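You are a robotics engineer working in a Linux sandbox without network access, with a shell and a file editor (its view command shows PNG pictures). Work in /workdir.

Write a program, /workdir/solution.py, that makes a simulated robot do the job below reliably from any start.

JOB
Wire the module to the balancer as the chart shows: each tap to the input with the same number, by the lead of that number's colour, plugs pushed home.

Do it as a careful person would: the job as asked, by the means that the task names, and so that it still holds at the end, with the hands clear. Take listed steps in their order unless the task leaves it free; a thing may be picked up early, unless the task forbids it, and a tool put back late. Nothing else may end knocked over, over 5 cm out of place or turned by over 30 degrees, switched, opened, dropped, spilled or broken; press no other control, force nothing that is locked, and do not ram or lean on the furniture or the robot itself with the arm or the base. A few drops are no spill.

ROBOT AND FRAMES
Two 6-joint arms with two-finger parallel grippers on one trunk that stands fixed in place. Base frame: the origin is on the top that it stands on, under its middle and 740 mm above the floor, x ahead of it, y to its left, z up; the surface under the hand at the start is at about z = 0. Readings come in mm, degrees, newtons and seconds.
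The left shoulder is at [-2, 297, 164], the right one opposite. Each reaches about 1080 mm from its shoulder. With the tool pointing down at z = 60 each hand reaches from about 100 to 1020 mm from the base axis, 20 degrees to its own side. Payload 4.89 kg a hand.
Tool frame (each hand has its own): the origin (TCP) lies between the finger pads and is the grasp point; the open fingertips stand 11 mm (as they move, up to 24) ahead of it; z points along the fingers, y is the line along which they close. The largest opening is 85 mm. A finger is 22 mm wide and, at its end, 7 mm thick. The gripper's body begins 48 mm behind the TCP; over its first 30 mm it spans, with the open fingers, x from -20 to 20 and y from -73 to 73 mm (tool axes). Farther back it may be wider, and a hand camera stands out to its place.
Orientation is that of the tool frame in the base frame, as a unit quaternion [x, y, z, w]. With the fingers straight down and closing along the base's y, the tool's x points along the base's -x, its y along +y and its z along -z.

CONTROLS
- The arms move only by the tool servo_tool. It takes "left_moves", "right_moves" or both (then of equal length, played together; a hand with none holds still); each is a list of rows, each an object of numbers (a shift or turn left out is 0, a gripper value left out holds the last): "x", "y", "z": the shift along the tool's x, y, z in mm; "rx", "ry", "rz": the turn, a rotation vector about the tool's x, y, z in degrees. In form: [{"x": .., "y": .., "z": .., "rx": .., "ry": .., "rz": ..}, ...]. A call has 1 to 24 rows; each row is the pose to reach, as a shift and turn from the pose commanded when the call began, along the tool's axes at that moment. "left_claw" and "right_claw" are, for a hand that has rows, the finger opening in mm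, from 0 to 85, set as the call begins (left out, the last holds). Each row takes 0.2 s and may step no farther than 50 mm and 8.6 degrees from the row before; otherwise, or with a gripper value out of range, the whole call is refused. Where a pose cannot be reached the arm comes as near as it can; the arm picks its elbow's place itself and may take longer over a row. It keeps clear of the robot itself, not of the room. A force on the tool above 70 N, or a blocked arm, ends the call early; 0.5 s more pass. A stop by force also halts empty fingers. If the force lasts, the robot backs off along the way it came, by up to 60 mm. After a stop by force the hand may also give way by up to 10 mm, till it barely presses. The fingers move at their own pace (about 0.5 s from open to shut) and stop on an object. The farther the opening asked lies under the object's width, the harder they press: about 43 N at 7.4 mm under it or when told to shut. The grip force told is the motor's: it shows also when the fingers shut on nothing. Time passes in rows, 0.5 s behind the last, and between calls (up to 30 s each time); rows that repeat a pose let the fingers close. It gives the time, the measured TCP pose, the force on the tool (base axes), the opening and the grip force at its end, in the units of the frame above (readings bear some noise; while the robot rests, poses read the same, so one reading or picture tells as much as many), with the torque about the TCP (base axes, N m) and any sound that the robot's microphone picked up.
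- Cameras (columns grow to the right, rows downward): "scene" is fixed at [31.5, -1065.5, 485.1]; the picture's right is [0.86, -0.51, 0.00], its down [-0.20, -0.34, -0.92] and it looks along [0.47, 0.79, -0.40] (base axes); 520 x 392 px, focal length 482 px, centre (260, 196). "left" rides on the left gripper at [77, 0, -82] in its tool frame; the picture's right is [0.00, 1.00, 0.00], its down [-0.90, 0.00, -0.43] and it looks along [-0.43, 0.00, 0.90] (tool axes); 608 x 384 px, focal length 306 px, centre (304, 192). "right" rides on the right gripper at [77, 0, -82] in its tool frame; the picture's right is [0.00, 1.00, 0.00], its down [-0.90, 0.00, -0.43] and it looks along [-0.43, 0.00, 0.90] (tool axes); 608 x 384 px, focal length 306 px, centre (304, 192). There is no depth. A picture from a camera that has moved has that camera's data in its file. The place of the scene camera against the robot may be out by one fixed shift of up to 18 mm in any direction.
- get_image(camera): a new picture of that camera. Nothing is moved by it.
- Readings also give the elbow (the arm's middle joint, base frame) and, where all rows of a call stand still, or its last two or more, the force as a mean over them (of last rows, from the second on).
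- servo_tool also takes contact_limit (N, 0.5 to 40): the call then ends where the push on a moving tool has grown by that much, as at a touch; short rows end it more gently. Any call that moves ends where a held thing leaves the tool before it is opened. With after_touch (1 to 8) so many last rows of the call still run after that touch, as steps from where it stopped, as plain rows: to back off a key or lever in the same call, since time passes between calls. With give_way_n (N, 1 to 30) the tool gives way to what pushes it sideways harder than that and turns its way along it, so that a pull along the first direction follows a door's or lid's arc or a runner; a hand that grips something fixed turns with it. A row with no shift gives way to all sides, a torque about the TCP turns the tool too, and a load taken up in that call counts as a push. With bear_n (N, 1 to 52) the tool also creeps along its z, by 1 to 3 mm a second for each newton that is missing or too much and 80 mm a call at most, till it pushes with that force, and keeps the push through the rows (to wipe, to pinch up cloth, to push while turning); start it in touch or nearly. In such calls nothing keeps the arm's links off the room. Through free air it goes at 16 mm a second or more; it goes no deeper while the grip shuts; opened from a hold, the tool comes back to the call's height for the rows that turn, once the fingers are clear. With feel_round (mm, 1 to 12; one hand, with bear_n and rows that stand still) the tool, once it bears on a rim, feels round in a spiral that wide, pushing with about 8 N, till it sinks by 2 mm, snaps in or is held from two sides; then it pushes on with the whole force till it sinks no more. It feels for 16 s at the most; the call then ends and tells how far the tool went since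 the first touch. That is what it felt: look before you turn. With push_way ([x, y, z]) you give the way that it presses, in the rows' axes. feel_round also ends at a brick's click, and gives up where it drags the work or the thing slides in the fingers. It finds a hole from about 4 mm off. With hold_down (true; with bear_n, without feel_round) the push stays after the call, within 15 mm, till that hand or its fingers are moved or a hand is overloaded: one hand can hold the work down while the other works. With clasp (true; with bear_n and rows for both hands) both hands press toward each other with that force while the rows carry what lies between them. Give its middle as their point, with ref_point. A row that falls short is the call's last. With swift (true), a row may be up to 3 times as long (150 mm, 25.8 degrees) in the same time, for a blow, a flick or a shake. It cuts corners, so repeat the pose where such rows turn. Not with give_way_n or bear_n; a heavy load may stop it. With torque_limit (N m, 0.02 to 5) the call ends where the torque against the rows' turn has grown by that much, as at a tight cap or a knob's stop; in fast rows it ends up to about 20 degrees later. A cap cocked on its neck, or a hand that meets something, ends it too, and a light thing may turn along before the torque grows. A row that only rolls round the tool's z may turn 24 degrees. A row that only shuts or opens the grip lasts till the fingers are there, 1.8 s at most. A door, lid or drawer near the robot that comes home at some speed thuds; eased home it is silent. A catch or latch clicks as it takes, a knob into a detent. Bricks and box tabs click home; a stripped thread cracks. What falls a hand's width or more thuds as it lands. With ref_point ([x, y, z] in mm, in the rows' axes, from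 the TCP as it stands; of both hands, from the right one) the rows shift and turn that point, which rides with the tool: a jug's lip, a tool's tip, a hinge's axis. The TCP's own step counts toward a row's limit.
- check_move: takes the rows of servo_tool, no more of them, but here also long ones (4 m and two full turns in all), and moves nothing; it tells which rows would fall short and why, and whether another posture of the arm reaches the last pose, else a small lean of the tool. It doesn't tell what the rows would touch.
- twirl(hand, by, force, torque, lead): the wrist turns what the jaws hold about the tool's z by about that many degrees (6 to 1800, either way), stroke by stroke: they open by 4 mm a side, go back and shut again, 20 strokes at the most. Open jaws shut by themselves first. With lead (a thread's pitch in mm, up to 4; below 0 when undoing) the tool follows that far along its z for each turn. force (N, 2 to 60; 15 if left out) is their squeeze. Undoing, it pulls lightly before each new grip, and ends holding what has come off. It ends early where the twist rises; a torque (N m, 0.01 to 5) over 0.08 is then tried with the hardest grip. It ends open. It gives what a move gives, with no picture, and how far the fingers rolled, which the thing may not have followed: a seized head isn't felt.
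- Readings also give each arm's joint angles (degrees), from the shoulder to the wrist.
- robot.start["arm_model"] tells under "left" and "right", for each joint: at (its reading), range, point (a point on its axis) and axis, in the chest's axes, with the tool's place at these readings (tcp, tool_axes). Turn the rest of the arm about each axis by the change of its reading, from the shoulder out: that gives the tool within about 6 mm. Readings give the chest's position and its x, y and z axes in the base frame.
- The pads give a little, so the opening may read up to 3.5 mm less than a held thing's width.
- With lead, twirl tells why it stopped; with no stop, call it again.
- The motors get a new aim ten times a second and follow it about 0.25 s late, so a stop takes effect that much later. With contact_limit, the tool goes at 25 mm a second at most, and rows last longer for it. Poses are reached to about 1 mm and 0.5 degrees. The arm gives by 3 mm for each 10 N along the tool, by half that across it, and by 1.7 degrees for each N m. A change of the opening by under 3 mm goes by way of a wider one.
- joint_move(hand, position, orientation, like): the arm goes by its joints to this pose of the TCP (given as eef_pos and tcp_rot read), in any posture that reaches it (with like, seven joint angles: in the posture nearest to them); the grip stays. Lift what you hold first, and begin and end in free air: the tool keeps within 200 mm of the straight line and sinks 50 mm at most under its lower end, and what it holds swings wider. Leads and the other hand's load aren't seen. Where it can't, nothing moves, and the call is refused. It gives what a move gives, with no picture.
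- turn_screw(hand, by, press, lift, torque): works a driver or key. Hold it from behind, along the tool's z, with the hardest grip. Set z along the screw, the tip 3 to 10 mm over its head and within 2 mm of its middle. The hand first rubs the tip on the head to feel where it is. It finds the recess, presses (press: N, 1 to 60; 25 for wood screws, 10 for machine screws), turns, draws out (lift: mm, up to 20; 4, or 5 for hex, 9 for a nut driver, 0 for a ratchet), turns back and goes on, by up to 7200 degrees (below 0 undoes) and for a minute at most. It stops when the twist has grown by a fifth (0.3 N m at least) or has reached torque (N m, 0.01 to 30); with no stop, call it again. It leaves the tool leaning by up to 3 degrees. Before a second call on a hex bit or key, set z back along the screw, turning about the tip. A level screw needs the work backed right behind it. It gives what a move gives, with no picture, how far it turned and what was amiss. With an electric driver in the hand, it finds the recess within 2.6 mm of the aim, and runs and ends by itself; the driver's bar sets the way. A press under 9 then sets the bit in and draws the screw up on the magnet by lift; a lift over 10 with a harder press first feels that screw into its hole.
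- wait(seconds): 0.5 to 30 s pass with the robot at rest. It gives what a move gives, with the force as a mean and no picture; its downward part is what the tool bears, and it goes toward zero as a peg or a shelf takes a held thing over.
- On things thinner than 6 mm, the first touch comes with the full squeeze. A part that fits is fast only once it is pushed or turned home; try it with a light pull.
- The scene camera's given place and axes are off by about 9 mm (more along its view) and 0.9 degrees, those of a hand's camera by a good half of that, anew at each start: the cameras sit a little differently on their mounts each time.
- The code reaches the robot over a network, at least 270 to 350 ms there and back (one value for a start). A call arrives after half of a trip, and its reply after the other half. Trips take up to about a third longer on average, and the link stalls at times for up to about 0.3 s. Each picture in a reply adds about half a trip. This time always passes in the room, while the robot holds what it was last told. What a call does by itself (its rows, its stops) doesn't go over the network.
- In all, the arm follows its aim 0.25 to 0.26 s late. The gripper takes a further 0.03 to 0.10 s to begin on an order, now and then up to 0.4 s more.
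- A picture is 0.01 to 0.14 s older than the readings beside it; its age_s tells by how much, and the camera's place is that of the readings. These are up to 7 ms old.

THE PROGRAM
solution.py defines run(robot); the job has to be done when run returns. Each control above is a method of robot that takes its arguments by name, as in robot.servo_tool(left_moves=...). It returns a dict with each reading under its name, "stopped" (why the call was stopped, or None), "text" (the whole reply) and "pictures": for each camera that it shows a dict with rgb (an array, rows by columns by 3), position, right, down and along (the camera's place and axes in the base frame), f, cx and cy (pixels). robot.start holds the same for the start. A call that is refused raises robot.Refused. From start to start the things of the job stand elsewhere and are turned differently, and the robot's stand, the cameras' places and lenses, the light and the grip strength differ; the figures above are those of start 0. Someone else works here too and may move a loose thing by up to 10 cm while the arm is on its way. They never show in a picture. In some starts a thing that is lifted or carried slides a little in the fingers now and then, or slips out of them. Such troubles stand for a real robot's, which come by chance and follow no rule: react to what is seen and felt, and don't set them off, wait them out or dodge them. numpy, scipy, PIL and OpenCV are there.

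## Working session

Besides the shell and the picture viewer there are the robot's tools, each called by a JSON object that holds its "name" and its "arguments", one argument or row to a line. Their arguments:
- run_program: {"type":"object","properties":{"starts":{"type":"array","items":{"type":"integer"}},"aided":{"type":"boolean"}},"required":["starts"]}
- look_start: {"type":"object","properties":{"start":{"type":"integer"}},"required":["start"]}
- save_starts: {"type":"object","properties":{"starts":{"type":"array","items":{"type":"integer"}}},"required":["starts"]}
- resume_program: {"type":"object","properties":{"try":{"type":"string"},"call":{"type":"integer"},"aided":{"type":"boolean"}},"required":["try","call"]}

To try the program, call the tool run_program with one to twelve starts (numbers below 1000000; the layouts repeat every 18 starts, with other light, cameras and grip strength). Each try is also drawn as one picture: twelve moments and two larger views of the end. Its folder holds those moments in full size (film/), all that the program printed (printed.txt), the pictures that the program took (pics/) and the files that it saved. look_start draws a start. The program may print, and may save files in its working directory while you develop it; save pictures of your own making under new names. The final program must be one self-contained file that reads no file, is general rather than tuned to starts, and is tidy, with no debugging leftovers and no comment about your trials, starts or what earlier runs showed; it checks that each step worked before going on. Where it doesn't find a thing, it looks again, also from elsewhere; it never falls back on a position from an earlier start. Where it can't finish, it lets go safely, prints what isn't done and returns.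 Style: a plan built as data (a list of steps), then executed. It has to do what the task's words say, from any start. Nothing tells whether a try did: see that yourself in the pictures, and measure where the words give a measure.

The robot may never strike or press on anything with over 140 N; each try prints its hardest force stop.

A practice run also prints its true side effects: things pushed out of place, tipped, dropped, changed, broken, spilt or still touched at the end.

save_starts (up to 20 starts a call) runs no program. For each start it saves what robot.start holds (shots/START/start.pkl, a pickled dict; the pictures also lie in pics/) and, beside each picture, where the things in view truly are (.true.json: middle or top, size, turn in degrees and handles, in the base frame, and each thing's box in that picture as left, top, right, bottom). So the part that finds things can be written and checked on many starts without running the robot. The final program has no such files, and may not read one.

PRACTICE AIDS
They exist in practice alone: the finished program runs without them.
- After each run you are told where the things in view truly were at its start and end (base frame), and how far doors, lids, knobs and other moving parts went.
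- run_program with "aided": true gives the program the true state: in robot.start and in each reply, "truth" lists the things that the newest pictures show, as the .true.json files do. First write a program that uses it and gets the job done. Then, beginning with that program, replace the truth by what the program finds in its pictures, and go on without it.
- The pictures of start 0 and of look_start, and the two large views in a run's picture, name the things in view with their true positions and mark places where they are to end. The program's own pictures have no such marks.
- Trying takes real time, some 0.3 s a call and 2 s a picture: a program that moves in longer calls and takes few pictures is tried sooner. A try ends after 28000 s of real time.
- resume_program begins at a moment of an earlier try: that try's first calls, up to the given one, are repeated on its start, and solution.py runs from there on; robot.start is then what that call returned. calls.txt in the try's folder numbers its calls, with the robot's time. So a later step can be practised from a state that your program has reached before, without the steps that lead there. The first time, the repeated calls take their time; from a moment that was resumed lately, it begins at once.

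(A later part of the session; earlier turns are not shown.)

```bash
cd /workdir; cat src/p2_rig.py; cat src/p5_bench.py
```

```text
# ---------------------------------------------------------------- moving

STEP_MM, STEP_DEGREES = 46.0, 8.3
SWIFT_MM, SWIFT_DEGREES = 75.0, 17.0
LEASH, CARRY_LIMIT = 335.0, 9.0
PARKING = {hand: [pose([x, SIDE[hand] * y, z], DOWN) for x, y, z in
                  ((400, 370, 380), (400, 520, 380), (430, 220, 400), (370, 380, 580), (330, 660, 560), (200, 200, 580),
                   (130, 760, 480))]
           for hand in HANDS}
Load = namedtuple("Load", "clearance anchor leash")


def straight(A, B, step=STEP_MM):
    """Poses on the straight line from A (left out) to B."""
    count = int(max(distance(A[:3, 3], B[:3, 3]) / step, angle_between(A, B) / STEP_DEGREES)) + 1
    swing = Rotation.from_matrix(A[:3, :3].T @ B[:3, :3]).as_rotvec()
    return [pose(A[:3, 3] + t * (B[:3, 3] - A[:3, 3]), A[:3, :3] @ Rotation.from_rotvec(t * swing).as_matrix())
            for t in np.arange(1, count + 1) / count]


def sweep(a, b):
    """Roughly how far the hand moves between two sets of joint angles."""
    return np.linalg.norm((a - b) * JOINT_SWEEP, axis=-1)


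def joint_line(a, b, step=22.0):
    return np.linspace(a, b, int(sweep(a, b) / step) + 2)[1:]


def joint_path(hand, a, b, step, degrees):
    """Poses of the tool, at most so far apart, as the joints turn evenly from a (left out) to b."""
    poses = place_tool(hand, np.linspace(a, b, 21))
    longest = max(np.linalg.norm(np.diff(poses[:, :3, 3], axis=0), axis=1).max() / step,
                  angle_between(poses[1:], poses[:-1]).max() / degrees)
    return list(place_tool(hand, np.linspace(a, b, int(20 * longest) + 2)[1:]))


def explore(start, goal, allowed, patience, random):
    """Joint angles that lead from start to goal in allowed lines, found by growing a tree from each; or None."""
    trees = [[[start]], [[goal]]]
    for count in range(patience):
        branches, own = {}, count % 2
        target = trees[own][random.integers(len(trees[own]))][-1]
        target = target + random.normal(size=6) * random.choice([25, 60, 130, 260]) / JOINT_SWEEP
        for k in (own, 1 - own):
            branch = trees[k][sweep(np.array([branch[-1] for branch in trees[k]]), target).argmin()]
            line = joint_line(branch[-1], target)
            free = np.cumprod(allowed(line)).sum()
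            if free == len(line) or free > 2:
                target = line[-1] if free == len(line) else line[free - 2]
                branches[k] = branch + [target]
                trees[k].append(branches[k])
            if k not in branches:
                break
        else:
            if free == len(line):
                stops = branches[0] + branches[1][-2::-1]
                kept = [0]
                while kept[-1] < len(stops) - 1:
                    kept.append(next(k for k in range(len(stops) - 1, 0, -1)
                                     if k == kept[-1] + 1 or allowed(joint_line(stops[kept[-1]], stops[k])).all()))
                return [stops[k] for k in kept]
    return None


class Rig:
    """The two arms: their readings, and moves that keep clear of the room and of each other."""

    def __init__(self, robot):
        self.robot = robot
        self.solids, self.loose, self.aside, self.loads, self.mat = [], [], {}, {}, {}
        self.at, self.opening, self.force = {}, {}, {}
        self.heard, self.stopped, self.random = [], None, np.random.default_rng(0)
        self.mount = {hand: (np.eye(4), np.zeros(3)) for hand in HANDS}
        self.read(robot.start)
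        self.aim = dict(self.at)

    def read(self, reply):
        for hand in HANDS:
            axes = Rotation.from_quat(reply[hand + "_tcp_rot"]).as_matrix()
            self.at[hand] = pose(reply[hand + "_eef_pos"] + self.mount[hand][1], axes)
            self.opening[hand] = reply[hand + "_grip_width"]
            self.force[hand] = np.array(reply[hand + "_wrist_force"])

    def adopt(self, mounts):
        """Take over each camera's place on its hand and each arm's shift against the bench."""
        for hand in HANDS:
            change = mounts[hand][1] - self.mount[hand][1]
            self.at[hand], self.aim[hand] = shifted(self.at[hand], change), shifted(self.aim[hand], change)
        self.mount = mounts

    def times_heard(self, sound):
        return sum(line.count(sound) for line in self.heard)

    def picture(self, hand):
        return View(hand, self.robot.get_image(camera=hand)["pictures"][hand], self)

    def play(self, paths, claws=None, **options):
        """Run the hands along their lists of poses.  True if they came to the ends."""
        count = max(len(path) for path in paths.values())
        paths = {hand: list(path) + [path[-1]] * (count - len(path)) for hand, path in paths.items()}
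        arguments = {hand + "_claw": float(opening) for hand, opening in (claws or {}).items()}
        first = 0
        while first < count:
            last = first + 1
            while last < min(count, first + 24) and all(
                    angle_between(self.aim[hand], path[last]) < 165 for hand, path in paths.items()):
                last += 1
            for hand, path in paths.items():
                arguments[hand + "_moves"] = [self.row(inverse(self.aim[hand]) @ T) for T in path[first:last]]
            try:
                reply = self.robot.servo_tool(**arguments, **options)
            except self.robot.Refused as refusal:
                raise Trouble(f"a move was refused: {refusal}")
            self.read(reply)
            self.heard += [line for line in reply["text"].splitlines() if line.startswith("heard")]
            self.stopped = reply["stopped"]
            arrived = self.stopped is None
            for hand, path in paths.items():
                at, goal = self.at[hand], path[last - 1]
                off = max(distance(at[:3, 3], goal[:3, 3]) - 0.5 * np.linalg.norm(self.force[hand]), 3 * angle_between(at, goal))
                arrived &= off < 14
                if self.stopped and angle_between(self.aim[hand], goal) < 1 and angle_between(at, goal) < 2:
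                    self.aim[hand] = pose(at[:3, 3], goal[:3, :3])
                else:
                    short = off > 4 or f"{hand} hand out of reach" in reply["text"]
                    self.aim[hand] = at if self.stopped or short or "bear_n" in options else goal
            if not arrived:
                return False
            arguments, first = {}, last
        return True

    @staticmethod
    def row(T):
        values = np.concatenate([T[:3, 3], Rotation.from_matrix(T[:3, :3]).as_rotvec(degrees=True)])
        return dict(zip(("x", "y", "z", "rx", "ry", "rz"), map(float, values)))

    def line(self, hand, goal, step=STEP_MM, **options):
        return self.play({hand: straight(self.aim[hand], goal, step)}, **options)

    def settle(self, hand, goal, tolerance, limit):
        """Go to the goal and nudge the hand till its readings agree.  False if it touched something."""
        if not self.line(hand, goal, contact_limit=limit):
            return False
        for _ in range(5):
            error = carry(goal, [0, 0, 35]) - carry(self.at[hand], [0, 0, 35])
            if np.linalg.norm(error - 0.6 * goal[:3, 2] * (error @ goal[:3, 2])) < tolerance:
                break
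            if not self.line(hand, shifted(self.aim[hand], 0.65 * error), contact_limit=limit):
                return False
        return True

    def claw(self, hand, opening):
        self.play({hand: [self.aim[hand]]}, {hand: opening})
        return self.opening[hand]

    def furnish(self, solids, loose):
        """Take note of what the arms must not touch, and of the spaces where loose leads and plugs may be."""
        self.solids, self.loose = solids, loose
        for hand in HANDS:
            parked = [posture(hand, T, 85) for T in PARKING[hand][3:6]]
            self.aside[hand] = [arm for arm in parked if room_gap(arm, solids, 8)[0] > 0]

    def gap(self, hand, poses, opening, margin=8.0, other=None):
        """For each pose, the room to spare; the other arm stands as given, or else makes way as best it can."""
        own = posture(hand, poses, opening)
        apart = np.max([arms_gap(own, arm) for arm in ([other] if other else self.aside[OTHER[hand]])], axis=0)
        return np.min([room_gap(own, self.solids, margin), self_gap(own), apart, own.slack], axis=0)

    def headroom(self, hand, poses, opening):
        """For each pose, how far the hand is above the space where loose leads and plugs may be."""
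        own = posture(hand, poses, opening)
        return np.min([(space.gap(own.hand) - own.radii).min(axis=1) for space in self.loose], axis=0)

    def standing(self, hand):
        return posture(hand, self.aim[hand], self.opening[hand])

    def corridor(self, hand, goal, opening):
        """A test of joint angles on the way to the goal: clear of all things, above the loose leads except at
        the ends, and within reach of a held lead's other end."""
        other, load = self.standing(OTHER[hand]), self.loads.get(hand, Load(0.0, None, 0.0))
        ends = np.array([self.aim[hand], goal])
        end_joints, end_headroom = solve_arm(hand, ends)[0], self.headroom(hand, ends, opening)
        cramped = min(self.gap(hand, ends[0], opening, -2, other)[0] - 1.5, 0)

        def allowed(joints):
            poses, away = place_tool(hand, joints), sweep(joints[:, None], end_joints)
            good = self.gap(hand, poses, opening, np.minimum(0.1 * away.min(axis=1) - 2, 8), other) >= cramped * (away[:, 0] < 200)
            aside = np.linalg.norm(poses[:, None, :2, 3] - ends[:, :2, 3], axis=2)
            good &= self.headroom(hand, poses, opening) > np.minimum((end_headroom + 1.5 * aside - 12).min(axis=1), load.clearance - 6)
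            if load.anchor is not None:
                leash = max(load.leash, distance(ends[0, :3, 3], load.anchor) + 15)
                good &= np.linalg.norm(poses[:, :3, 3] - load.anchor, axis=1) < leash
            return good

        return allowed

    def route(self, hand, goal, opening, patience):
        """A clear path to the goal: up, across and down if that will do, or else any that can be found."""
        allowed, clearance = self.corridor(hand, goal, opening), self.loads[hand].clearance if hand in self.loads else 0
        first, last = solve_arm(hand, [self.aim[hand], goal])[0]
        if not allowed(last[None])[0] or distance(place_tool(hand, last[None])[0], goal) > 0.1:
            return None
        ends = []
        for T in (self.aim[hand], goal):
            raised = [shifted(T, UP * by) for by in range(0, 260, 10)]
            ends.append(raised[np.argmax(self.headroom(hand, raised, opening) > clearance + 2)])
        top = max(T[2, 3] for T in ends)
        for way in [ends] + [[shifted(T, UP * (top + rise - T[2, 3])) for T in ends] for rise in (0, 30, 80)]:
            stops = [first, *solve_arm(hand, way)[0], last]
            if allowed(np.vstack([joint_line(a, b) for a, b in itertools.pairwise(stops)])).all():
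                break
        else:
            stops = explore(first, last, allowed, patience, self.random)
        if stops is None:
            return None
        steps = (STEP_MM, STEP_DEGREES) if hand in self.loads else (SWIFT_MM, SWIFT_DEGREES)
        legs = [joint_path(hand, a, b, *steps) for a, b in itertools.pairwise(stops) if sweep(a, b) > 0.01] or [[goal]]
        return [T for leg in legs for T in leg + leg[-1:] * (hand not in self.loads)]

    def go(self, hand, goal, patience, claw=None):
        """Go to the goal if there is a route: swiftly with an empty hand, feeling for a caught lead with a full one."""
        early = claw is not None and claw < self.opening[hand] + 2
        path = self.route(hand, goal, claw if early else self.opening[hand], patience)
        if path is None:
            return False
        manner = {"contact_limit": CARRY_LIMIT} if hand in self.loads else {"swift": True}
        arrived = self.play({hand: path}, {hand: claw} if early else None, **manner)
        if self.stopped:
            raise Trouble(f"the {hand} hand was stopped on its way")
        if arrived and claw is not None and not early:
            self.claw(hand, claw)
        return arrived

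    def travel(self, hand, goal, claw=None):
        """Take the hand to the goal; the other hand, if it is empty, makes way."""
        other = OTHER[hand]
        fixed = self.standing(other) if other in self.loads else None
        if self.gap(hand, goal, self.opening[hand] if claw is None else claw, -2, fixed)[0] > 0:
            for patience in (0, 100, 250):
                if patience > 100 and not self.loads:
                    self.park(hand, [self.aim[other]])
                if patience and fixed is None:
                    line = joint_line(*solve_arm(hand, [self.aim[hand], goal])[0], 120)
                    self.park(other, [*place_tool(hand, line), shifted(goal, UP * 80)])
                if self.go(hand, goal, patience, claw):
                    return
        raise NoWay(f"the {hand} hand finds no clear way")

    def park(self, hand, wanted):
        """Take an empty hand well away from the poses that are wanted for the other one."""
        other = posture(OTHER[hand], wanted, 85)
        places = [self.aim[hand]] + [T for T in PARKING[hand] if self.gap(hand, T, 85)[0] > 0]
        merit = np.array([min(arms_gap(posture(hand, T, 85), other).min(), 120)
                          - 0.04 * distance(T[:3, 3], self.aim[hand][:3, 3]) for T in places])
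        for k in itertools.takewhile(lambda k: k > 0, np.argsort(-merit)[:4]):
            if self.go(hand, places[k], 80):
                return


# ---------------------------------------------------------------- the bench

CHART_WIDTH, CHART_LEAN, STRIPE_PITCH = 423.0, 30.0, 49.0
LABEL_BEHIND, LABEL_SIZE = 45.0, (23.0, 200.0)
Socket = namedtuple("Socket", "box number")


def on_floor(place):
    return pose([place[0], place[1], 0], turn(UP, np.degrees(place[2])))


def nearest_hand(point):
    """The hand that is best placed to work at this point."""
    return min(HANDS, key=lambda hand: abs(distance(point[:2], SHOULDER[:2] * [1, -SIDE[hand]]) - 470))


class Bench:
    """What stands on the bench, and the pictures that tell of it."""

    def __init__(self, rig):
        self.rig = rig
        self.rows, self.tables, self.chart, self.plugged = {}, {}, None, {}
        unexplored = [Box(pose([450, 0, 60]), [500, 1400, 130]), Box(pose([800, 0, 120]), [300, 1000, 260])]
        rig.furnish(unexplored, unexplored)

    def look(self, hand, T=None):
        if T is not None:
            self.rig.travel(hand, T)
        view = self.rig.picture(hand)
        if self.tables:
            plugs = [Box(self.seated(socket), [18, 17, 32], (colour,)) for socket, colour in self.plugged.items()]
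            interpret(view, self.things() + plugs, self.tables[hand])
        return view

    def try_looks(self, hand, poses):
        """Pictures from those of the poses that the hand can get to."""
< truncated lines 299-321 >
...n self.strips()])

    def things(self):
        """Boxes for all that stands on the bench."""
        module, base = on_floor(self.rows["module"]), on_floor(self.rows["balancer"])
        things = [Box(module @ pose([14, 0, 50]), [102, 256, 100], ("black", "yellow", "blue", "white")),
                  Box(base @ pose([-5, 0, 27.5]), [80, 278, 55], ("white",))]
        things += self.strips() + [Box(base @ pose([2, y, 2]), [22, 22, 5], ("white", "black")) for y in (-153, 153)]
        things += [Box(base @ pose([590, 0, 30]), [90, 2000, 60], COLOURS),
                   Box(base @ pose([200, 800, 0]), [2000, 80, 2], COLOURS)]
        if self.chart is not None:
            things += [Box(self.board() @ pose([0, 150, -20]), [CHART_WIDTH + 6, 306, 44], COLOURS),
                       Box(self.chart @ pose([110, 0, 5]), [190, CHART_WIDTH + 10, 10], COLOURS)]
        return things

    def board(self):
        """The chart's face: x to the reader's right, y up the board, from the middle of its lower edge."""
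        return self.chart @ pose(axes=turn([0, 1, 0], CHART_LEAN) @ frame([-1, 0, 0], np.array([0.0, -1.0, 0.0])))

    def furnish(self):
        module, base = on_floor(self.rows["module"]), on_floor(self.rows["balancer"])
        solids = self.things() + [Box(base @ pose([200, 885, 500]), [3000, 200, 1400])]
        if self.chart is None:
            solids.append(Box(base @ pose([430, 0, 130]), [280, 600, 260]))
        self.rig.furnish(solids, [Box(base, [3000, 3000, 100]), Box(base @ pose([95, 0, 0]), [290, 760, 140]),
                                  Box(base @ pose([50, 0, 0]), [200, 300, 240]),
                                  Box(module @ pose([-20, 0, 0]), [190, 290, 310])])

    def side_looks(self, side):
        x, y = self.rows["balancer"][:2]
        return [looking(np.array([x + dx, y + side * 290, 390]), lean) for dx, lean in ((70, 0), (260, 8))]

    def find_boxes(self):
        """Find both rows of sockets and calibrate the cameras on them."""
        rig, views = self.rig, []
        rig.travel("left", PARKING["left"][0])
        for eye in ([420, -20, 590], [380, -160, 520], [380, 120, 520]):
            views += self.try_looks("right", [looking(np.array(eye, float))])
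            self.rows = {name: find_row(views, name) for name in SOCKET_TOP}
            if all(row is not None for row in self.rows.values()):
                break
        else:
            raise Trouble("the module and the balancer were not found")
        self.furnish()
        middle = np.append((self.rows["module"][:2] + self.rows["balancer"][:2]) / 2, 0)
        for hand in HANDS[::-1]:
            side = SIDE[hand]
            poses = [looking(middle + [0, side * 110, 290], 18, -side * 90), looking(middle + [50, 0, 390]),
                     looking(middle + [0, -side * 70, 290], 22, side * 90), looking(middle + [-90, 0, 270], 25)]
            rig.park(OTHER[hand], poses)
            views += self.try_looks(hand, poses + self.side_looks(side))
        mounts, self.rows, misfit = calibrate(views, self.rows)
        if misfit > 0.8:
            raise Trouble("the cameras could not be calibrated")
        rig.adopt(mounts)
        for hand in HANDS:
            rig.mat[hand] = np.median([view.mat for view in views if view.hand == hand], axis=0)
            self.tables[hand] = paint_table(rig.mat[hand])
        self.furnish()

    def row_seen(self, view, box):
        """The row of sockets as the rings in this picture place it, or None if they are not near where they were."""
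        row, places = self.rows[box], rings_on_level(view, SOCKET_TOP[box])[1]
        apart = np.linalg.norm(places[:, None] - self.sockets(box), axis=2)
        near = apart.min(axis=1) < 7
        if not near.any():
            return None
        return least_squares(lambda new: np.append((socket_places(new, SOCKET_TOP[box])[apart.argmin(axis=1)[near]] - places[near]),
                                                   20 * (new[2] - row[2])), row, loss="soft_l1", f_scale=0.4).x

    def label_seen(self, view):
        """The module's row of sockets as its yellow label in this picture places it, or None."""
        image = (view.rgb + 1.0) * MAT_PAINT / view.mat
        yellow = (image[..., 1] > 1.8 * image[..., 2]) & (image[..., 0] > 0.7) & (image[..., 0] < 1.45 * image[..., 1])
        yellow = cv2.morphologyEx(cv2.morphologyEx(yellow.astype(np.uint8), cv2.MORPH_CLOSE, np.ones((9, 9), np.uint8)),
                                  cv2.MORPH_OPEN, np.ones((13, 13), np.uint8))
        places = view.on_level(np.argwhere(yellow)[:, ::-1].astype(float), SOCKET_TOP["module"])[:, :2]
        places = places[np.linalg.norm(places - self.rows["module"][:2], axis=1) < 240]
        if len(places) < 100:
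            return None
        corners = cv2.boxPoints(cv2.minAreaRect(places.astype(np.float32))).astype(float)
        short, long = sorted(corners[[1, 3]] - corners[0], key=np.linalg.norm)
        if abs(np.linalg.norm(long) - LABEL_SIZE[1]) > 14 or np.linalg.norm(short) > LABEL_SIZE[0] + 12:
            return None
        yaw = np.arctan(-long[0] / long[1])
        return np.append(corners.mean(axis=0) - LABEL_BEHIND * np.array([np.cos(yaw), np.sin(yaw)]), yaw)

    def find_module_again(self):
        """Look whether the module has been moved, and take note of where it is."""
        x, y = self.rows["module"][:2]
        free = [hand for hand in sorted(HANDS, key=lambda hand: hand != nearest_hand([x, y])) if hand not in self.rig.loads]
        for hand, (ahead, aside, lean) in itertools.product(free, ((50, 0, 0), (40, 110, 0), (110, 190, -8))):
            for view in self.try_looks(hand, [looking(np.array([x + ahead, y + SIDE[hand] * aside, 430]), lean)]):
                row = self.label_seen(view)
                if row is not None:
                    if np.abs((row - self.rows["module"]) * [1, 1, 100]).max() > 4:
                        self.rows["module"] = row
                        self.follow_module([view])
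                    return

    def follow_module(self, views):
        """Keep track of the module by its rings.  False if the pictures show none where they were."""
        rows = [row for row in (self.row_seen(view, "module") for view in views) if row is not None]
        if rows:
            self.rows["module"] = rows[0]
        self.furnish()
        return bool(rows)

    def free_places(self, views, colour, here, load, hand, shunned):
        """Bare spots on the mat, not far from here, with room round them for the hands; the best first."""
        x, y = self.rows["balancer"][:2]
        grid = np.mgrid[-140:340:4, -640:640:4, 3:4].reshape(3, 120, 320).transpose(1, 2, 0) + [x, y, 0]
        others = [k for name, k in PAINT_INDEX.items() if name != colour]
        seen = np.array([view.sees(grid) for view in views])
        covered = [view.sample(cv2.blur(view.shares[..., others].sum(axis=2, dtype=np.uint8), (3, 3)), view.project(grid)) > 150
                   for view in views]
        bare = seen.any(axis=0) & ~(seen & covered).any(axis=0)
        room = np.min([solid.gap(grid) * (1 if solid.corners()[:, 2].max() < 30 else 0.55) for solid in self.rig.solids], axis=0)
        merit = np.minimum(4 * ndimage.distance_transform_edt(bare), 45) + np.minimum(1.5 * room, 80)
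        merit -= 0.06 * np.linalg.norm(grid - here, axis=2) + np.maximum(170 - np.abs(grid[..., 1] - y), 0)
        for place in shunned:
            merit -= 0.6 * np.maximum(60 - np.linalg.norm(grid - place, axis=2), 0)
        if load.anchor is not None:
            merit -= np.maximum(np.linalg.norm(grid - load.anchor, axis=2) - LEASH + 50, 0)
        for h in HANDS:
            reach = np.linalg.norm(grid[..., :2] - SHOULDER[:2] * [1, -SIDE[h]], axis=2)
            merit -= (200 if h == hand else 40) * (reach < 280) + (200 if h == hand else 10) * (reach > 780)
        for _ in range(12):
            place = grid.reshape(-1, 3)[merit.argmax()]
            merit[np.linalg.norm(grid - place, axis=2) < 45] = -np.inf
            yield place

    def chart_place(self, view):
        """The pose of the middle of the chart's lower edge, from the corners of its white margin, or None."""
        image = (view.rgb + 1.0) * MAT_PAINT / view.mat
        plain = (np.abs(image[..., 0] / image[..., 2] - 1.02) < 0.14) & (image.sum(axis=2) > 2.4)
        plain = cv2.morphologyEx(plain.astype(np.uint8), cv2.MORPH_OPEN, np.ones((13, 13), np.uint8))
        places = view.on_level(np.argwhere(plain)[:, ::-1].astype(float), 0)
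        ahead = places[:, :2] - self.rows["balancer"][:2]
        places = places[(ahead[:, 0] > 255) & (np.abs(ahead[:, 1]) < 420) & view.sees(places, -3)]
        if len(places) == 0:
            return None
        left, right = (places[np.argmin(places[:, 0] + k * places[:, 1])] for k in (-0.5, 0.5))
        if abs(distance(left, right) - CHART_WIDTH) > 14:
            return None
        return on_floor([*(left + right)[:2] / 2, np.arctan2(right[0] - left[0], left[1] - right[1])])

    def read_chart(self):
        """Find the chart and give the colours of its stripes, number 1 first."""
        x, y = self.rows["balancer"][:2]
        hand = "left" if y > 0 else "right"
        for shift, lean in (([200, 0, 480], 34), ([230, 60, 430], 34), ([230, -60, 430], 34), ([140, 0, 520], 38)):
            for view in self.try_looks(hand, [looking(np.add([x, y, 0.0], shift), lean)]):
                self.chart = self.chart_place(view)
                if self.chart is None:
                    continue
                stripes = [[[(k - 3.5) * STRIPE_PITCH, up, 0] for up in range(122, 196, 4)] for k in range(8)]
                rgb = view.sample(view.rgb, view.project(carry(self.board(), np.array(stripes))))
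                likely = paint_likelihoods(self.tables[hand], rgb)[..., :8] + 1e-9
                shares = (likely / likely.sum(axis=2, keepdims=True)).mean(axis=1)
                numbers, colours = linear_sum_assignment(-shares)
                if np.sort(shares[numbers, colours])[1] > 0.35:
                    self.furnish()
                    return [COLOURS[k] for k in colours]
        raise Trouble("the chart could not be read")

    def spots(self, views, colour, least=1):
        """Places where the pictures show a lump of this colour as thick as a plug, the surest first."""
        maps, lines = [], []
        for view in views:
            scale = view.f / max(view.eye[2] - 20, 100) * -view.T[2, 2]
            blurred = cv2.GaussianBlur(evidence(view, colour), (0, 0), 3.6 * scale)
            peaks = (blurred > 0.1) & (blurred == ndimage.maximum_filter(blurred, int(14 * scale) | 1))
            pixels = np.argwhere(peaks)[np.argsort(-blurred[peaks])[:12], ::-1].astype(float)
            maps.append(blurred)
            lines += [view.on_level(pixels[:, None], np.arange(7.0, 125, 4)[:, None])]
        points = np.concatenate(lines)
        seen = np.array([view.sees(points, 8) for view in views])
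        values = np.array([view.sample(blurred, view.project(points)) for view, blurred in zip(views, maps)])
        gaps = np.min([points[..., 2]] + [thing.gap(points) for thing in self.rig.solids], axis=0)
        scores = (values * seen).sum(axis=0) / (seen.sum(axis=0) + 0.4) - 0.001 * points[..., 2]
        scores[(gaps < 3) | (gaps > 36) | (seen.sum(axis=0) < min(len(views) - 1, least))] = -1
        scores[np.hypot(points[..., 0] - SHOULDER[0], np.abs(points[..., 1]) + SHOULDER[1]) < 84] = -1
        found = []
        for k in np.argsort(-scores.max(axis=1)):
            point, score = points[k, scores[k].argmax()], scores[k].max()
            if score > 0.12 and all(distance(point, other) > 26 for other, _ in found):
                found.append((point, score))
        return found

    def standing_spots(self, views, colour):
        """Places where the pictures show a plug of this colour that stands in a hole of a strip."""
        found, maps = [], [cv2.blur(evidence(view, colour), (5, 5)) for view in views]
        for point in self.holes() + UP * BODY[2]:
            back = point + UP * BODY[2]
            showing = [view for view, own in zip(views, maps) if view.sees(back) and view.sample(own, view.project(back)) > -0.2]
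            if showing:
                poses = np.array([pose(point, turn(UP, yaw) @ DOWN) for yaw in range(0, 360, 20)])
                score, ideal = np.sum([Patch(view, colour, point).score(poses, 1.1) for view in showing], axis=0)
                if (score / (ideal + 100)).max() > 0.28:
                    found.append(point)
        return found

    def near_look(self, hand, point, wish, reach=185.0):
        """A picture of the point from near by; wish rates the directions of sight."""
        rig = self.rig
        leans = [np.eye(3)] + [turn(axis, by) for axis in ([1, 0, 0], [0, 1, 0]) for by in (-42, -22, 22, 42)]
        sights = [CAMERA_IN_TOOL[:3, :3] @ unit([x, y, 1]) for x in (-0.55, 0, 0.55) for y in (-0.35, 0.02)]
        axes = np.array([turn(UP, yaw) @ lean @ DOWN for yaw in range(0, 360, 45) for lean in leans])
        ways = np.concatenate([axes @ sight for sight in sights])
        poses = np.tile(np.eye(4), (len(ways), 1, 1))
        poses[:, :3, :3] = np.tile(axes, (len(sights), 1, 1))
        poses[:, :3, 3] = point - reach * ways - poses[:, :3, :3] @ CAMERA_IN_TOOL[:3, 3]
        merit = wish(ways) - 0.08 * np.abs(solve_arm(hand, poses)[0] - solve_arm(hand, rig.aim[hand])[0]).max(axis=1)
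        for offset in ([0, 0, 0], [12, 0, 0], [-12, 0, 0], [0, 12, 0], [0, -12, 0]):
            merit -= 9 * np.any([thing.hit(point + offset, -ways)[0] < reach for thing in self.things()], axis=0)
        other = rig.standing(OTHER[hand]) if OTHER[hand] in rig.loads else None
        headroom = rig.headroom(hand, poses, 85)
        usable = (rig.gap(hand, poses, 85, 20, other) > 0) & (headroom > -25) & (ways[:, 2] < -0.2)
        for k in [k for k in np.argsort(-merit - 1.5 * np.minimum(headroom, 0)) if usable[k]][:4]:
            try:
                rig.travel(hand, poses[k], 85)
                return self.look(hand)
            except Trouble:
                continue
        raise Trouble(f"the {hand} hand cannot get a look")

    def close_look(self, point, earlier):
        """A picture of the point from a side that the earlier pictures lack."""
        def wish(ways):
            slant = np.degrees(np.arccos(-ways[:, 2]))
            apart = [np.degrees(np.arccos(np.clip(ways @ unit(point - view.eye), -1, 1))) for view in earlier]
            return np.minimum(np.min(apart, axis=0), 52) - np.maximum(slant - 40, 0) if earlier else -np.abs(slant - 22)

        hand = earlier[-1].hand if earlier else nearest_hand(point)
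        for hand, reach in itertools.product((hand, OTHER[hand]), (185.0, 240.0)):
            try:
                return self.near_look(hand, point, wish, reach)
            except Trouble:
                continue
        raise Trouble("no hand can get a close look")
```

```bash
cd /workdir; cat src/p1_body.py; cat hooks.py; cat lg.py; cat cw.py
```

```text
"""Wire the module to the balancer: eight leads, sixteen right-angle banana plugs.

A plug that stands is taken from above.  A plug that lies is taken by its pin and passed
in the air to the other hand, which then holds it pin-down.  A plug that cannot be taken
either way is first moved to a free place.  Lengths are in mm, poses are 4 x 4 matrices.
"""
import contextlib
import functools
import itertools
from collections import namedtuple

import cv2
import numpy as np
from scipy import ndimage
from scipy.optimize import least_squares, linear_sum_assignment
from scipy.spatial.transform import Rotation

HANDS = ("left", "right")
OTHER = {"left": "right", "right": "left"}
SIDE = {"left": 1.0, "right": -1.0}
UP = np.array([0.0, 0.0, 1.0])
DOWN = np.diag([-1.0, 1.0, -1.0])


class Trouble(Exception):
    """A step did not work out; the caller looks again and tries another way."""


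class NoWay(Trouble):
    """A hand has no clear way to where it is wanted."""


# ---------------------------------------------------------------- poses

def pose(position=(0, 0, 0), axes=np.eye(3)):
    T = np.eye(4)
    T[:3, :3], T[:3, 3] = axes, position
    return T


def turn(axis, degrees):
    return Rotation.from_rotvec(unit(axis) * degrees, degrees=True).as_matrix()


def unit(v):
    v = np.asarray(v, float)
    return v / (np.linalg.norm(v, axis=-1, keepdims=True) + 1e-12)


def frame(z, x):
    """Axes with the given z, and x as near to the given one as it can be."""
    z = unit(z)
    x = unit(x - z * np.dot(x, z))
    return np.column_stack([x, np.cross(z, x), z])


def inverse(T):
    return pose(-T[:3, :3].T @ T[:3, 3], T[:3, :3].T)


def carry(T, points):
    return np.asarray(points) @ T[:3, :3].T + T[:3, 3]


def shifted(T, by):
    return pose(T[:3, 3] + by, T[:3, :3])


def backed(T, by):
    return shifted(T, -by * T[:3, 2])


def jiggled(poses, spread, random):
    """Each pose shifted and turned at random along its own axes; the spread is in mm and degrees."""
    steps = random.normal(size=(len(poses), 6)) * spread * random.uniform(0.2, 1.3, (len(poses), 1))
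    change = np.tile(np.eye(4), (len(poses), 1, 1))
    change[:, :3, :3], change[:, :3, 3] = Rotation.from_rotvec(steps[:, 3:], degrees=True).as_matrix(), steps[:, :3]
    return poses @ change


def angle_between(A, B):
    return np.degrees(np.arccos(np.clip((np.sum(A[..., :3, :3] * B[..., :3, :3], axis=(-2, -1)) - 1) / 2, -1, 1)))


def distance(a, b):
    return float(np.linalg.norm(np.subtract(a, b)))


def dots(a, b):
    return np.sum(a * b, axis=-1)


class Box:
    """A solid box: the pose of its middle, its size, and the paints that parts of it could be taken for."""

    def __init__(self, T, size, paints=()):
        self.T, self.half, self.paints = T, np.asarray(size, float) / 2, paints

    def gap(self, points):
        """Signed distance of the points from the box."""
        return box_gap(np.abs((points - self.T[:3, 3]) @ self.T[:3, :3]) - self.half)

    def corners(self):
        return carry(self.T, np.array(list(itertools.product((-1, 1), repeat=3))) * self.half)

    def hit(self, eye, rays, swell=0.0):
        """How many ray lengths from the eye each ray meets the box (infinite if never), and on which face."""
        start, rays = (eye - self.T[:3, 3]) @ self.T[:3, :3], rays @ self.T[:3, :3] + 1e-9
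        middle, spread = -start / rays, (self.half + swell) / np.abs(rays)
        enter, leave = (middle - spread).max(axis=-1), (middle + spread).min(axis=-1)
        return np.where((enter < leave) & (enter > 0), enter, np.inf), (middle - spread).argmax(axis=-1)


def box_gap(beyond):
    """Signed distance from a box, given how far a point is beyond its faces along each axis."""
    return np.linalg.norm(np.maximum(beyond, 0), axis=-1) + np.minimum(beyond.max(axis=-1), 0)


# ---------------------------------------------------------------- the robot's body

SHOULDER = np.array([60.0, -420.0, 164.0])
UPPER_ARM, FOREARM, WRIST_ASIDE, WRIST_OUT, TOOL_LENGTH = 425.0, 392.0, 134.0, 100.0, 242.0
JOINT_LOW = np.array([-165, -90, 12, -60, 14, -172])
JOINT_HIGH = np.array([165, 105, 158, 265, 166, 172])
LINK_RADII = np.array([80, 68, 64, 50, 48, 48, 48, 50, 62, 62, 44, 42, 42, 42, 44, 44, 44, 44, 44, 42, 42])
FOOT_BALLS = 2
JOINT_SWEEP = np.array([10.0, 10.0, 7.0, 5.0, 4.5, 2.0])


def solve_arm(hand, poses):
    """Joint angles, how far they are within the arm's limits, and the middles of balls that cover its links."""
    poses = np.asarray(poses).reshape(-1, 4, 4)
    mirror = np.array([1.0, -SIDE[hand], 1.0])
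    x, z, p = (poses[:, :3, k] * mirror for k in (0, 2, 3))
    wrist = p - TOOL_LENGTH * z - SHOULDER
    radius = np.hypot(wrist[:, 0], wrist[:, 1])
    q1 = np.arctan2(wrist[:, 1], wrist[:, 0]) - np.arcsin(np.minimum(WRIST_ASIDE / radius, 1))
    out = np.column_stack([np.cos(q1), np.sin(q1), 0 * q1])
    aside = np.cross(UP, out)
    n = unit(np.cross(z, aside))
    end = wrist - WRIST_OUT * n - WRIST_ASIDE * aside
    far, high = dots(end, out), end[:, 2]
    bend = (far ** 2 + high ** 2 - UPPER_ARM ** 2 - FOREARM ** 2) / (2 * UPPER_ARM * FOREARM)
    q3 = np.arccos(np.clip(bend, -1, 1))
    q2 = np.arctan2(far, high) - np.arctan2(FOREARM * np.sin(q3), UPPER_ARM + FOREARM * np.cos(q3))
    q4 = q2 + q3 + np.arctan2(n[:, 2], dots(n, out))
    q5 = np.arccos(np.clip(dots(z, aside), -1, 1))
    q6 = np.arctan2(dots(np.cross(-n, x), z), dots(-n, x))
    q = np.degrees(np.column_stack([q1, q2, q3, q4, q5, q6]))
    slack = np.minimum(radius - WRIST_ASIDE - 25, 10 * np.minimum(q - JOINT_LOW, JOINT_HIGH - q).min(axis=1))
    elbow = UPPER_ARM * (np.sin(q2)[:, None] * out + np.cos(q2)[:, None] * UP)
    balls = [0 * out - 110 * UP, 0 * out]
    balls += [138 * aside + t * elbow for t in np.linspace(0, 1, 7)]
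    balls += [elbow + t * (end - elbow) for t in np.linspace(0, 1, 6)]
    balls += [end - 20 * aside, end + 70 * aside, wrist - 115 * n, wrist - 15 * z, wrist + 40 * z, wrist + 85 * z]
    return q, slack, (np.stack(balls, axis=1) + SHOULDER) * mirror


def place_tool(hand, joints):
    """The poses of the tool at these joint angles."""
    q1, q2, q3, q4, q5, q6 = np.radians(joints).T[..., None]
    out = np.hstack([np.cos(q1), np.sin(q1), 0 * q1])
    aside = np.cross(UP, out)
    n = np.cos(q4 - q2 - q3) * out + np.sin(q4 - q2 - q3) * UP
    z = np.cos(q5) * aside + np.sin(q5) * np.cross(aside, n)
    x = -np.cos(q6) * n - np.sin(q6) * np.cross(z, n)
    end = sum(length * (np.sin(q) * out + np.cos(q) * UP) for length, q in ((UPPER_ARM, q2), (FOREARM, q2 + q3)))
    p = SHOULDER + end + WRIST_OUT * n + WRIST_ASIDE * aside + TOOL_LENGTH * z
    x, z, p = (v * [1, -SIDE[hand], 1] for v in (x, z, p))
    poses = np.tile(np.eye(4), (len(p), 1, 1))
    poses[:, :3] = np.stack([x, np.cross(z, x), z, p], axis=2)
    return poses


def fingertip(opening):
    """How far the fingertips stand ahead of the TCP."""
    return 23.8 - 57.0 + np.sqrt(57.0 ** 2 - max(opening / 2 - 5, 0) ** 2)


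@functools.cache
def hand_balls(opening):
    """Balls that cover the hand, as rows of x, y, z, radius in the tool frame; the fingers come first."""
    h, tip = opening / 2, fingertip(opening)
    balls = []
    for s in (-1, 1):
        balls += [(x, s * (h + 3.2), tip - z, 3.2) for x in (-8, 0, 8) for z in (3.2, 12, 24)]
        balls += [(x, s * (h + 9), tip - z, 4.2) for x in (-4, 4) for z in (10, 22, 34)]
    for s in (-1, 1):
        balls += [(x, s * (h + y), tip - z, 10) for x in (-5, 5) for y, z in ((8, 46), (23, 51))]
        balls += [(0, s * (h / 2 + 38), -50, 15), (0, s * (h / 4 + 52), -72, 15), (0, s * (h / 2 + 10), -52, 20)]
    balls += [(0, -22, -82, 24), (0, 22, -82, 24), (0, 0, -128, 42), (-42, 0, -94, 20), (-42, 0, -114, 20),
              (81, 0, -101, 23), (53, 0, -116, 10)]
    return np.array(balls, float)


FINGER_BALLS = 30
COARSE_BALLS = np.r_[0:FINGER_BALLS:4, FINGER_BALLS:len(hand_balls(0))]


def finger_blocks(opening):
    """Middles and sizes of the blocks that make up the finger on the tool's +y side."""
    h, tip = opening / 2, fingertip(opening)
    spans = np.array([[[-11, h, tip - 38], [11, h + 6.5, tip]], [[-8, h, tip - 42], [8, h + 13, tip - 6]],
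                      [[-15, h, tip - 62], [15, h + 33, tip - 42]], [[-20, -20, -150], [20, 70, tip - 62]]])
    return zip(spans.mean(axis=1), spans[:, 1] - spans[:, 0])


def hand_gap(points, opening):
    """Distance of points (tool frame) from the fingers and their linkage."""
    folded = np.concatenate([np.abs(points[..., :2]), points[..., 2:]], axis=-1)
    return np.min([box_gap(np.abs(folded - middle) - size / 2) for middle, size in finger_blocks(opening)], axis=0)


Posture = namedtuple("Posture", "joints slack links hand radii")


def posture(hand, poses, opening):
    poses = np.asarray(poses).reshape(-1, 4, 4)
    joints, slack, links = solve_arm(hand, poses)
    balls = hand_balls(round(opening))
    placed = balls[:, :3] @ poses[:, :3, :3].transpose(0, 2, 1) + poses[:, None, :3, 3]
    return Posture(joints, slack, links, placed, balls[:, 3])


def ball_gap(a, radii_a, b, radii_b):
    """For each pose, the least distance between two sets of balls."""
    squares = dots(a, a)[:, :, None] + dots(b, b)[:, None, :] - 2 * a @ b.transpose(0, 2, 1)
    return (np.sqrt(np.maximum(squares, 0)) - radii_a[:, None] - radii_b).min(axis=(1, 2))


MAST = np.array([[10, 0, 35, 70], [-50, 0, 90, 60]] + [[-80 - 22 * k, 0, 160 + 70 * k, 45] for k in range(10)], float)


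def self_gap(a):
    """How far the hand and wrist are from their own arm and from the mast, beyond what they must keep."""
    ends = np.concatenate([a.hand[:, 3::6], a.hand[:, -7:], a.links[:, -6:]], axis=1)
    radii = np.concatenate([a.radii[3::6], a.radii[-7:], LINK_RADII[-6:]])
    own = ball_gap(ends, radii, a.links[:, :7], LINK_RADII[:7]) - 22
    forearm = ball_gap(a.hand[:, -7:], a.radii[-7:], a.links[:, 9:14], LINK_RADII[9:14]) - 12
    body = np.concatenate([ends, a.links[:, FOOT_BALLS:-6]], axis=1)
    mast = ball_gap(body, np.concatenate([radii, LINK_RADII[FOOT_BALLS:-6]]), MAST[None, :, :3], MAST[:, 3]) - 15
    return np.minimum(np.minimum(own, forearm), mast)


def hands_gap(a, b):
    """How far two hands are from each other, beyond what they must keep; fingers may meet."""
    n = FINGER_BALLS
    return np.minimum(ball_gap(a.hand[:, n:], a.radii[n:], b.hand, b.radii),
                      ball_gap(a.hand[:, :n], a.radii[:n], b.hand[:, n:], b.radii[n:])) - 6


def arms_gap(a, b):
    """How far two arms are from each other, beyond what they must keep."""
    return np.min([hands_gap(a, b), ball_gap(a.links, LINK_RADII, b.links, LINK_RADII) - 30,
                   ball_gap(a.links, LINK_RADII, b.hand[:, COARSE_BALLS], b.radii[COARSE_BALLS]) - 25,
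                   ball_gap(a.hand[:, COARSE_BALLS], a.radii[COARSE_BALLS], b.links, LINK_RADII) - 25], axis=0)


def room_gap(a, solids, margin):
    """How far an arm is from the bench and the solids, beyond the margin (links keep more)."""
    middles = np.concatenate([a.hand, a.links[:, FOOT_BALLS + 1:]], axis=1)
    radii = np.concatenate([a.radii, LINK_RADII[FOOT_BALLS + 1:] + 15])
    radii = radii + np.reshape(margin, (-1, 1)) * (np.arange(len(radii)) < len(a.radii))
    gap = (middles[..., 2] - radii).min(axis=1)
    for solid in solids:
        gap = np.minimum(gap, (solid.gap(middles) - radii).min(axis=1))
    return gap


import pickle, time, sys
np.set_printoptions(precision=1, suppress=True, linewidth=200)
LOG = open('log.txt', 'w', buffering=1); STATE = dict(t=0, truth=[], n=0, calls=0, tag='')
def log(*a): print(f"{STATE['t']:.0f}#{STATE['calls']}", *[round(float(x), 2) if isinstance(x, (float, np.floating)) else x for x in a], file=LOG)
def pack(v, tag):
    d = {k: x for k, x in v.__dict__.items() if k not in ('shares', 'known_depth', 'faces', 'rgb')}; d['png'] = cv2.imencode('.png', v.rgb)[1]; d['tag'] = tag; return d
class Spy:
    def __init__(s, robot): s.robot, s.start, s.Refused = robot, robot.start, robot.Refused
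    def __getattr__(s, name):
        def call(**k):
            r = getattr(s.robot, name)(**k); STATE['calls'] += 1; STATE['t'] = r.get('t', STATE['t'])
            if r.get('truth'): STATE['truth'] = r['truth']
            if STATE['t'] > 3000: raise TimeoutError
            extra = [l[:230] for l in r['text'].split('\n') if l and not l.startswith(('t:', 'left_', 'right_', 'chest', 'stops so', 'hardest', 'left joints', 'right joints'))]
            if 'out of reach' in r['text']:
                with open('reach.pkl', 'ab') as f: pickle.dump(dict(t=STATE['t'], text=extra, at={h: pose(r[h + '_eef_pos'], Rotation.from_quat(r[h + '_tcp_rot']).as_matrix()) for h in HANDS}, w={h: r[h + '_grip_width'] for h in HANDS}), f)
            if name != 'get_image' and extra:
                h = 'left' if 'left_moves' in k else 'right'
                log('   .', h[0], np.array(r[h + '_eef_pos']), 'F', r[h + '_wrist_force'], 'w', r[h + '_grip_width'], *[e.replace('the force on the tool changed by as much as was asked', 'LIMIT').split('; the commanded')[0] for e in extra])
            return r
        return call
def true_near(T, colour):
    c = carry(T, [0, 0, 9]); tr = STATE['truth']; tr = tr if isinstance(tr, list) else tr.get('things', [])
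    P = [np.array(x['centre']) for x in tr if x['name'].startswith(colour + ' plug')]
    P = [p - c for p in P if distance(p, c) < 25]
    return ('true-est', P[0]) if P else ()
_look = Bench.look
def look(self, hand, T=None):
    v = _look(self, hand, T); v.n = STATE['n']; STATE['n'] += 1
    with open(f'view{v.n:03d}.pkl', 'wb') as f: pickle.dump(dict(pack(v, STATE['tag']), rows=dict(self.rows), t=STATE['t']), f)
    return v
Bench.look = look
_fit_held = fit_held
def fit_held(views, colour, tool, grip, kind):
    g, q = _fit_held(views, colour, tool, grip, kind)
    log('  held', colour, kind, [v.n for v in views], 'q', q, 'tip moved', carry(g, [0, 0, 34]) - carry(grip, [0, 0, 34]), 'deg', angle_between(g, grip), *true_near(tool @ g, colour))
    with open('fits.pkl', 'ab') as f: pickle.dump(dict(what='held', views=[v.n for v in views], colour=colour, tool=tool, grip=grip, kind=kind, T=tool @ g, q=q), f)
    return g, q
_fit_plug = fit_plug
def fit_plug(views, colour, point, things, holes):
    fit = _fit_plug(views, colour, point, things, holes)
    log('  fit', colour, [v.n for v in views], fit.T[:3, 3], 'q', fit.quality, 'lead', fit.lead, 'pin z', fit.T[2, 2], 'boot z', fit.T[2, 0], *true_near(fit.T, colour))
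    with open('fits.pkl', 'ab') as f: pickle.dump(dict(what='fit', views=[v.n for v in views], colour=colour, point=point, T=fit.T, q=fit.quality), f)
    return fit
_furnish = Bench.furnish
def furnish(self):
    _furnish(self); pickle.dump(dict(rows=self.rows, chart=self.chart, mounts=self.rig.mount, mat=self.rig.mat), open('bench.pkl', 'wb'))
Bench.furnish = furnish
def traced(cls, name, show=lambda *a: ()):
    f = getattr(cls, name)
    def g(self, *a):
        STATE['tag'] = name; log(name, *show(self, *a))
        try: return f(self, *a)
        except Trouble as t: log('  TROUBLE in', name, ':', t); raise
    setattr(cls, name, g)
traced(Job, 'connect', lambda s, l: ('=====', l.colour, [k.box for k in s.open_sockets(l)], 'stuck', l.stuck))
traced(Job, 'study', lambda s, l, p: (p,))
traced(Handler, 'take', lambda s, g, T, c, a: (g.kind, g.hand, 'merit', g.merit, 'open', g.opening, 'slant', np.degrees(np.arccos(-g.T[2, 2])), 'anchor', a))
traced(Handler, 'receive', lambda s, k, g: (s.plug()[:3, 3],)); traced(Handler, 'tow', lambda s, p, side: (p,)); traced(Bench, 'find_module_again')
_shut = Handler.shut
def shut(self, hand, kind): r = _shut(self, hand, kind); r or log('  shut', hand, kind, self.rig.opening[hand]); return r
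Handler.shut = shut
_follow = Bench.follow_module
def follow_module(self, views):
    old = self.rows['module'].copy(); r = _follow(self, views); d = (self.rows['module'] - old) * [1, 1, 57.3]
    if not r or np.abs(d).max() > 1: log('  module', r, d)
    return r
Bench.follow_module = follow_module
_label = Bench.label_seen
def label_seen(self, view):
    r = _label(self, view); log('  label', view.n, None if r is None else (r - self.rows['module']) * [1, 1, 57.3]); return r
Bench.label_seen = label_seen
_travel = Rig.travel
def travel(self, hand, goal, claw=None):
    try: return _travel(self, hand, goal, claw)
    except NoWay:
        if hand in self.loads or self.loads:
            log('  noway', hand, goal[:3, 3], 'from', self.aim[hand][:3, 3])
            with open('noway.pkl', 'ab') as f: pickle.dump(dict(t=STATE['t'], hand=hand, goal=goal, claw=claw, aim=dict(self.aim), opening=dict(self.opening), loads={h: tuple(l) for h, l in self.loads.items()}), f)
        raise
Rig.travel = travel
traced(Handler, 'hand_over'); traced(Handler, 'insert', lambda s, k: (k,)); traced(Handler, 'put_down', lambda s, p, o: (p,)); traced(Handler, 'give_up')
_press = Handler.press
def press(self, k): r = _press(self, k); log('press', k, r); return r
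Handler.press = press
_push = Handler.push_in
def push_in(self, home): r = _push(self, home); log('  pushed', r, self.plug()[:3, 3] - home[:3, 3], 'boot', int(np.degrees(np.arctan2(home[1, 0], home[0, 0])))); return r
Handler.push_in = push_in
_run = run
def run(robot):
    try: _run(Spy(robot))
    except TimeoutError: print('dev time limit')
    finally: import resource; log('cpu', time.process_time(), 'MB', resource.getrusage(0).ru_maxrss // 1000)
def print(*a, file=None, _print=print, **k):
    if file is None:
        log('PRINT', *a)
        if not a[0].startswith('wire lead'): _print(*a)
    else: _print(*a, file=file, **k)
import sys,re,glob
f=glob.glob(f'/workdir/runs/*{sys.argv[1]}/log.txt')[0]; a,b=(int(sys.argv[2]),int(sys.argv[3])) if len(sys.argv)>3 else (0,1e9)
last=""
for l in open(f):
    m=re.match(r'(\d+)#',l)
    if not m or not a<=int(m[1])<=b or 'TROUBLE in connect' in l and '-c' not in sys.argv and last==l.split(' : ')[-1]: continue
    last=l.split(' : ')[-1]
    l=re.sub(r'\s+',' ',l).replace('[ ','[').replace(' ]',']').replace('Socket(box=','').replace('number=','').replace('stopped in row','row').replace(' (left hand)','').replace(' (right hand)','').replace('TROUBLE in','!!').replace('tip moved','tip').replace('true-est','te').replace('anchor None','').replace("'",'')
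    l=re.sub(r'(?<![\d.])(-?\d{2,})\.\d*',r'\1',l)
    print(l[:200])
"""cw.py COLS MM run:x,y,z:n,n,n ...  crops round a point"""
import sys
from dv import *
ims=[];lab=[]
for a in sys.argv[3:]:
    name,p,ns=a.split(':'); name=name if '_' in name else open('cur').read().strip()+'_start'+name
    r=Run(name); p=np.array([float(x) for x in p.split(',')])
    for n in ns.split(','):
        v=r.view(int(n),False); ims.append(crop(v,v.rgb,p,float(sys.argv[2]),260)[0]); lab.append(f"{name} v{n}")
sheet(ims,'v/a.png',int(sys.argv[1]),1,lab)
```

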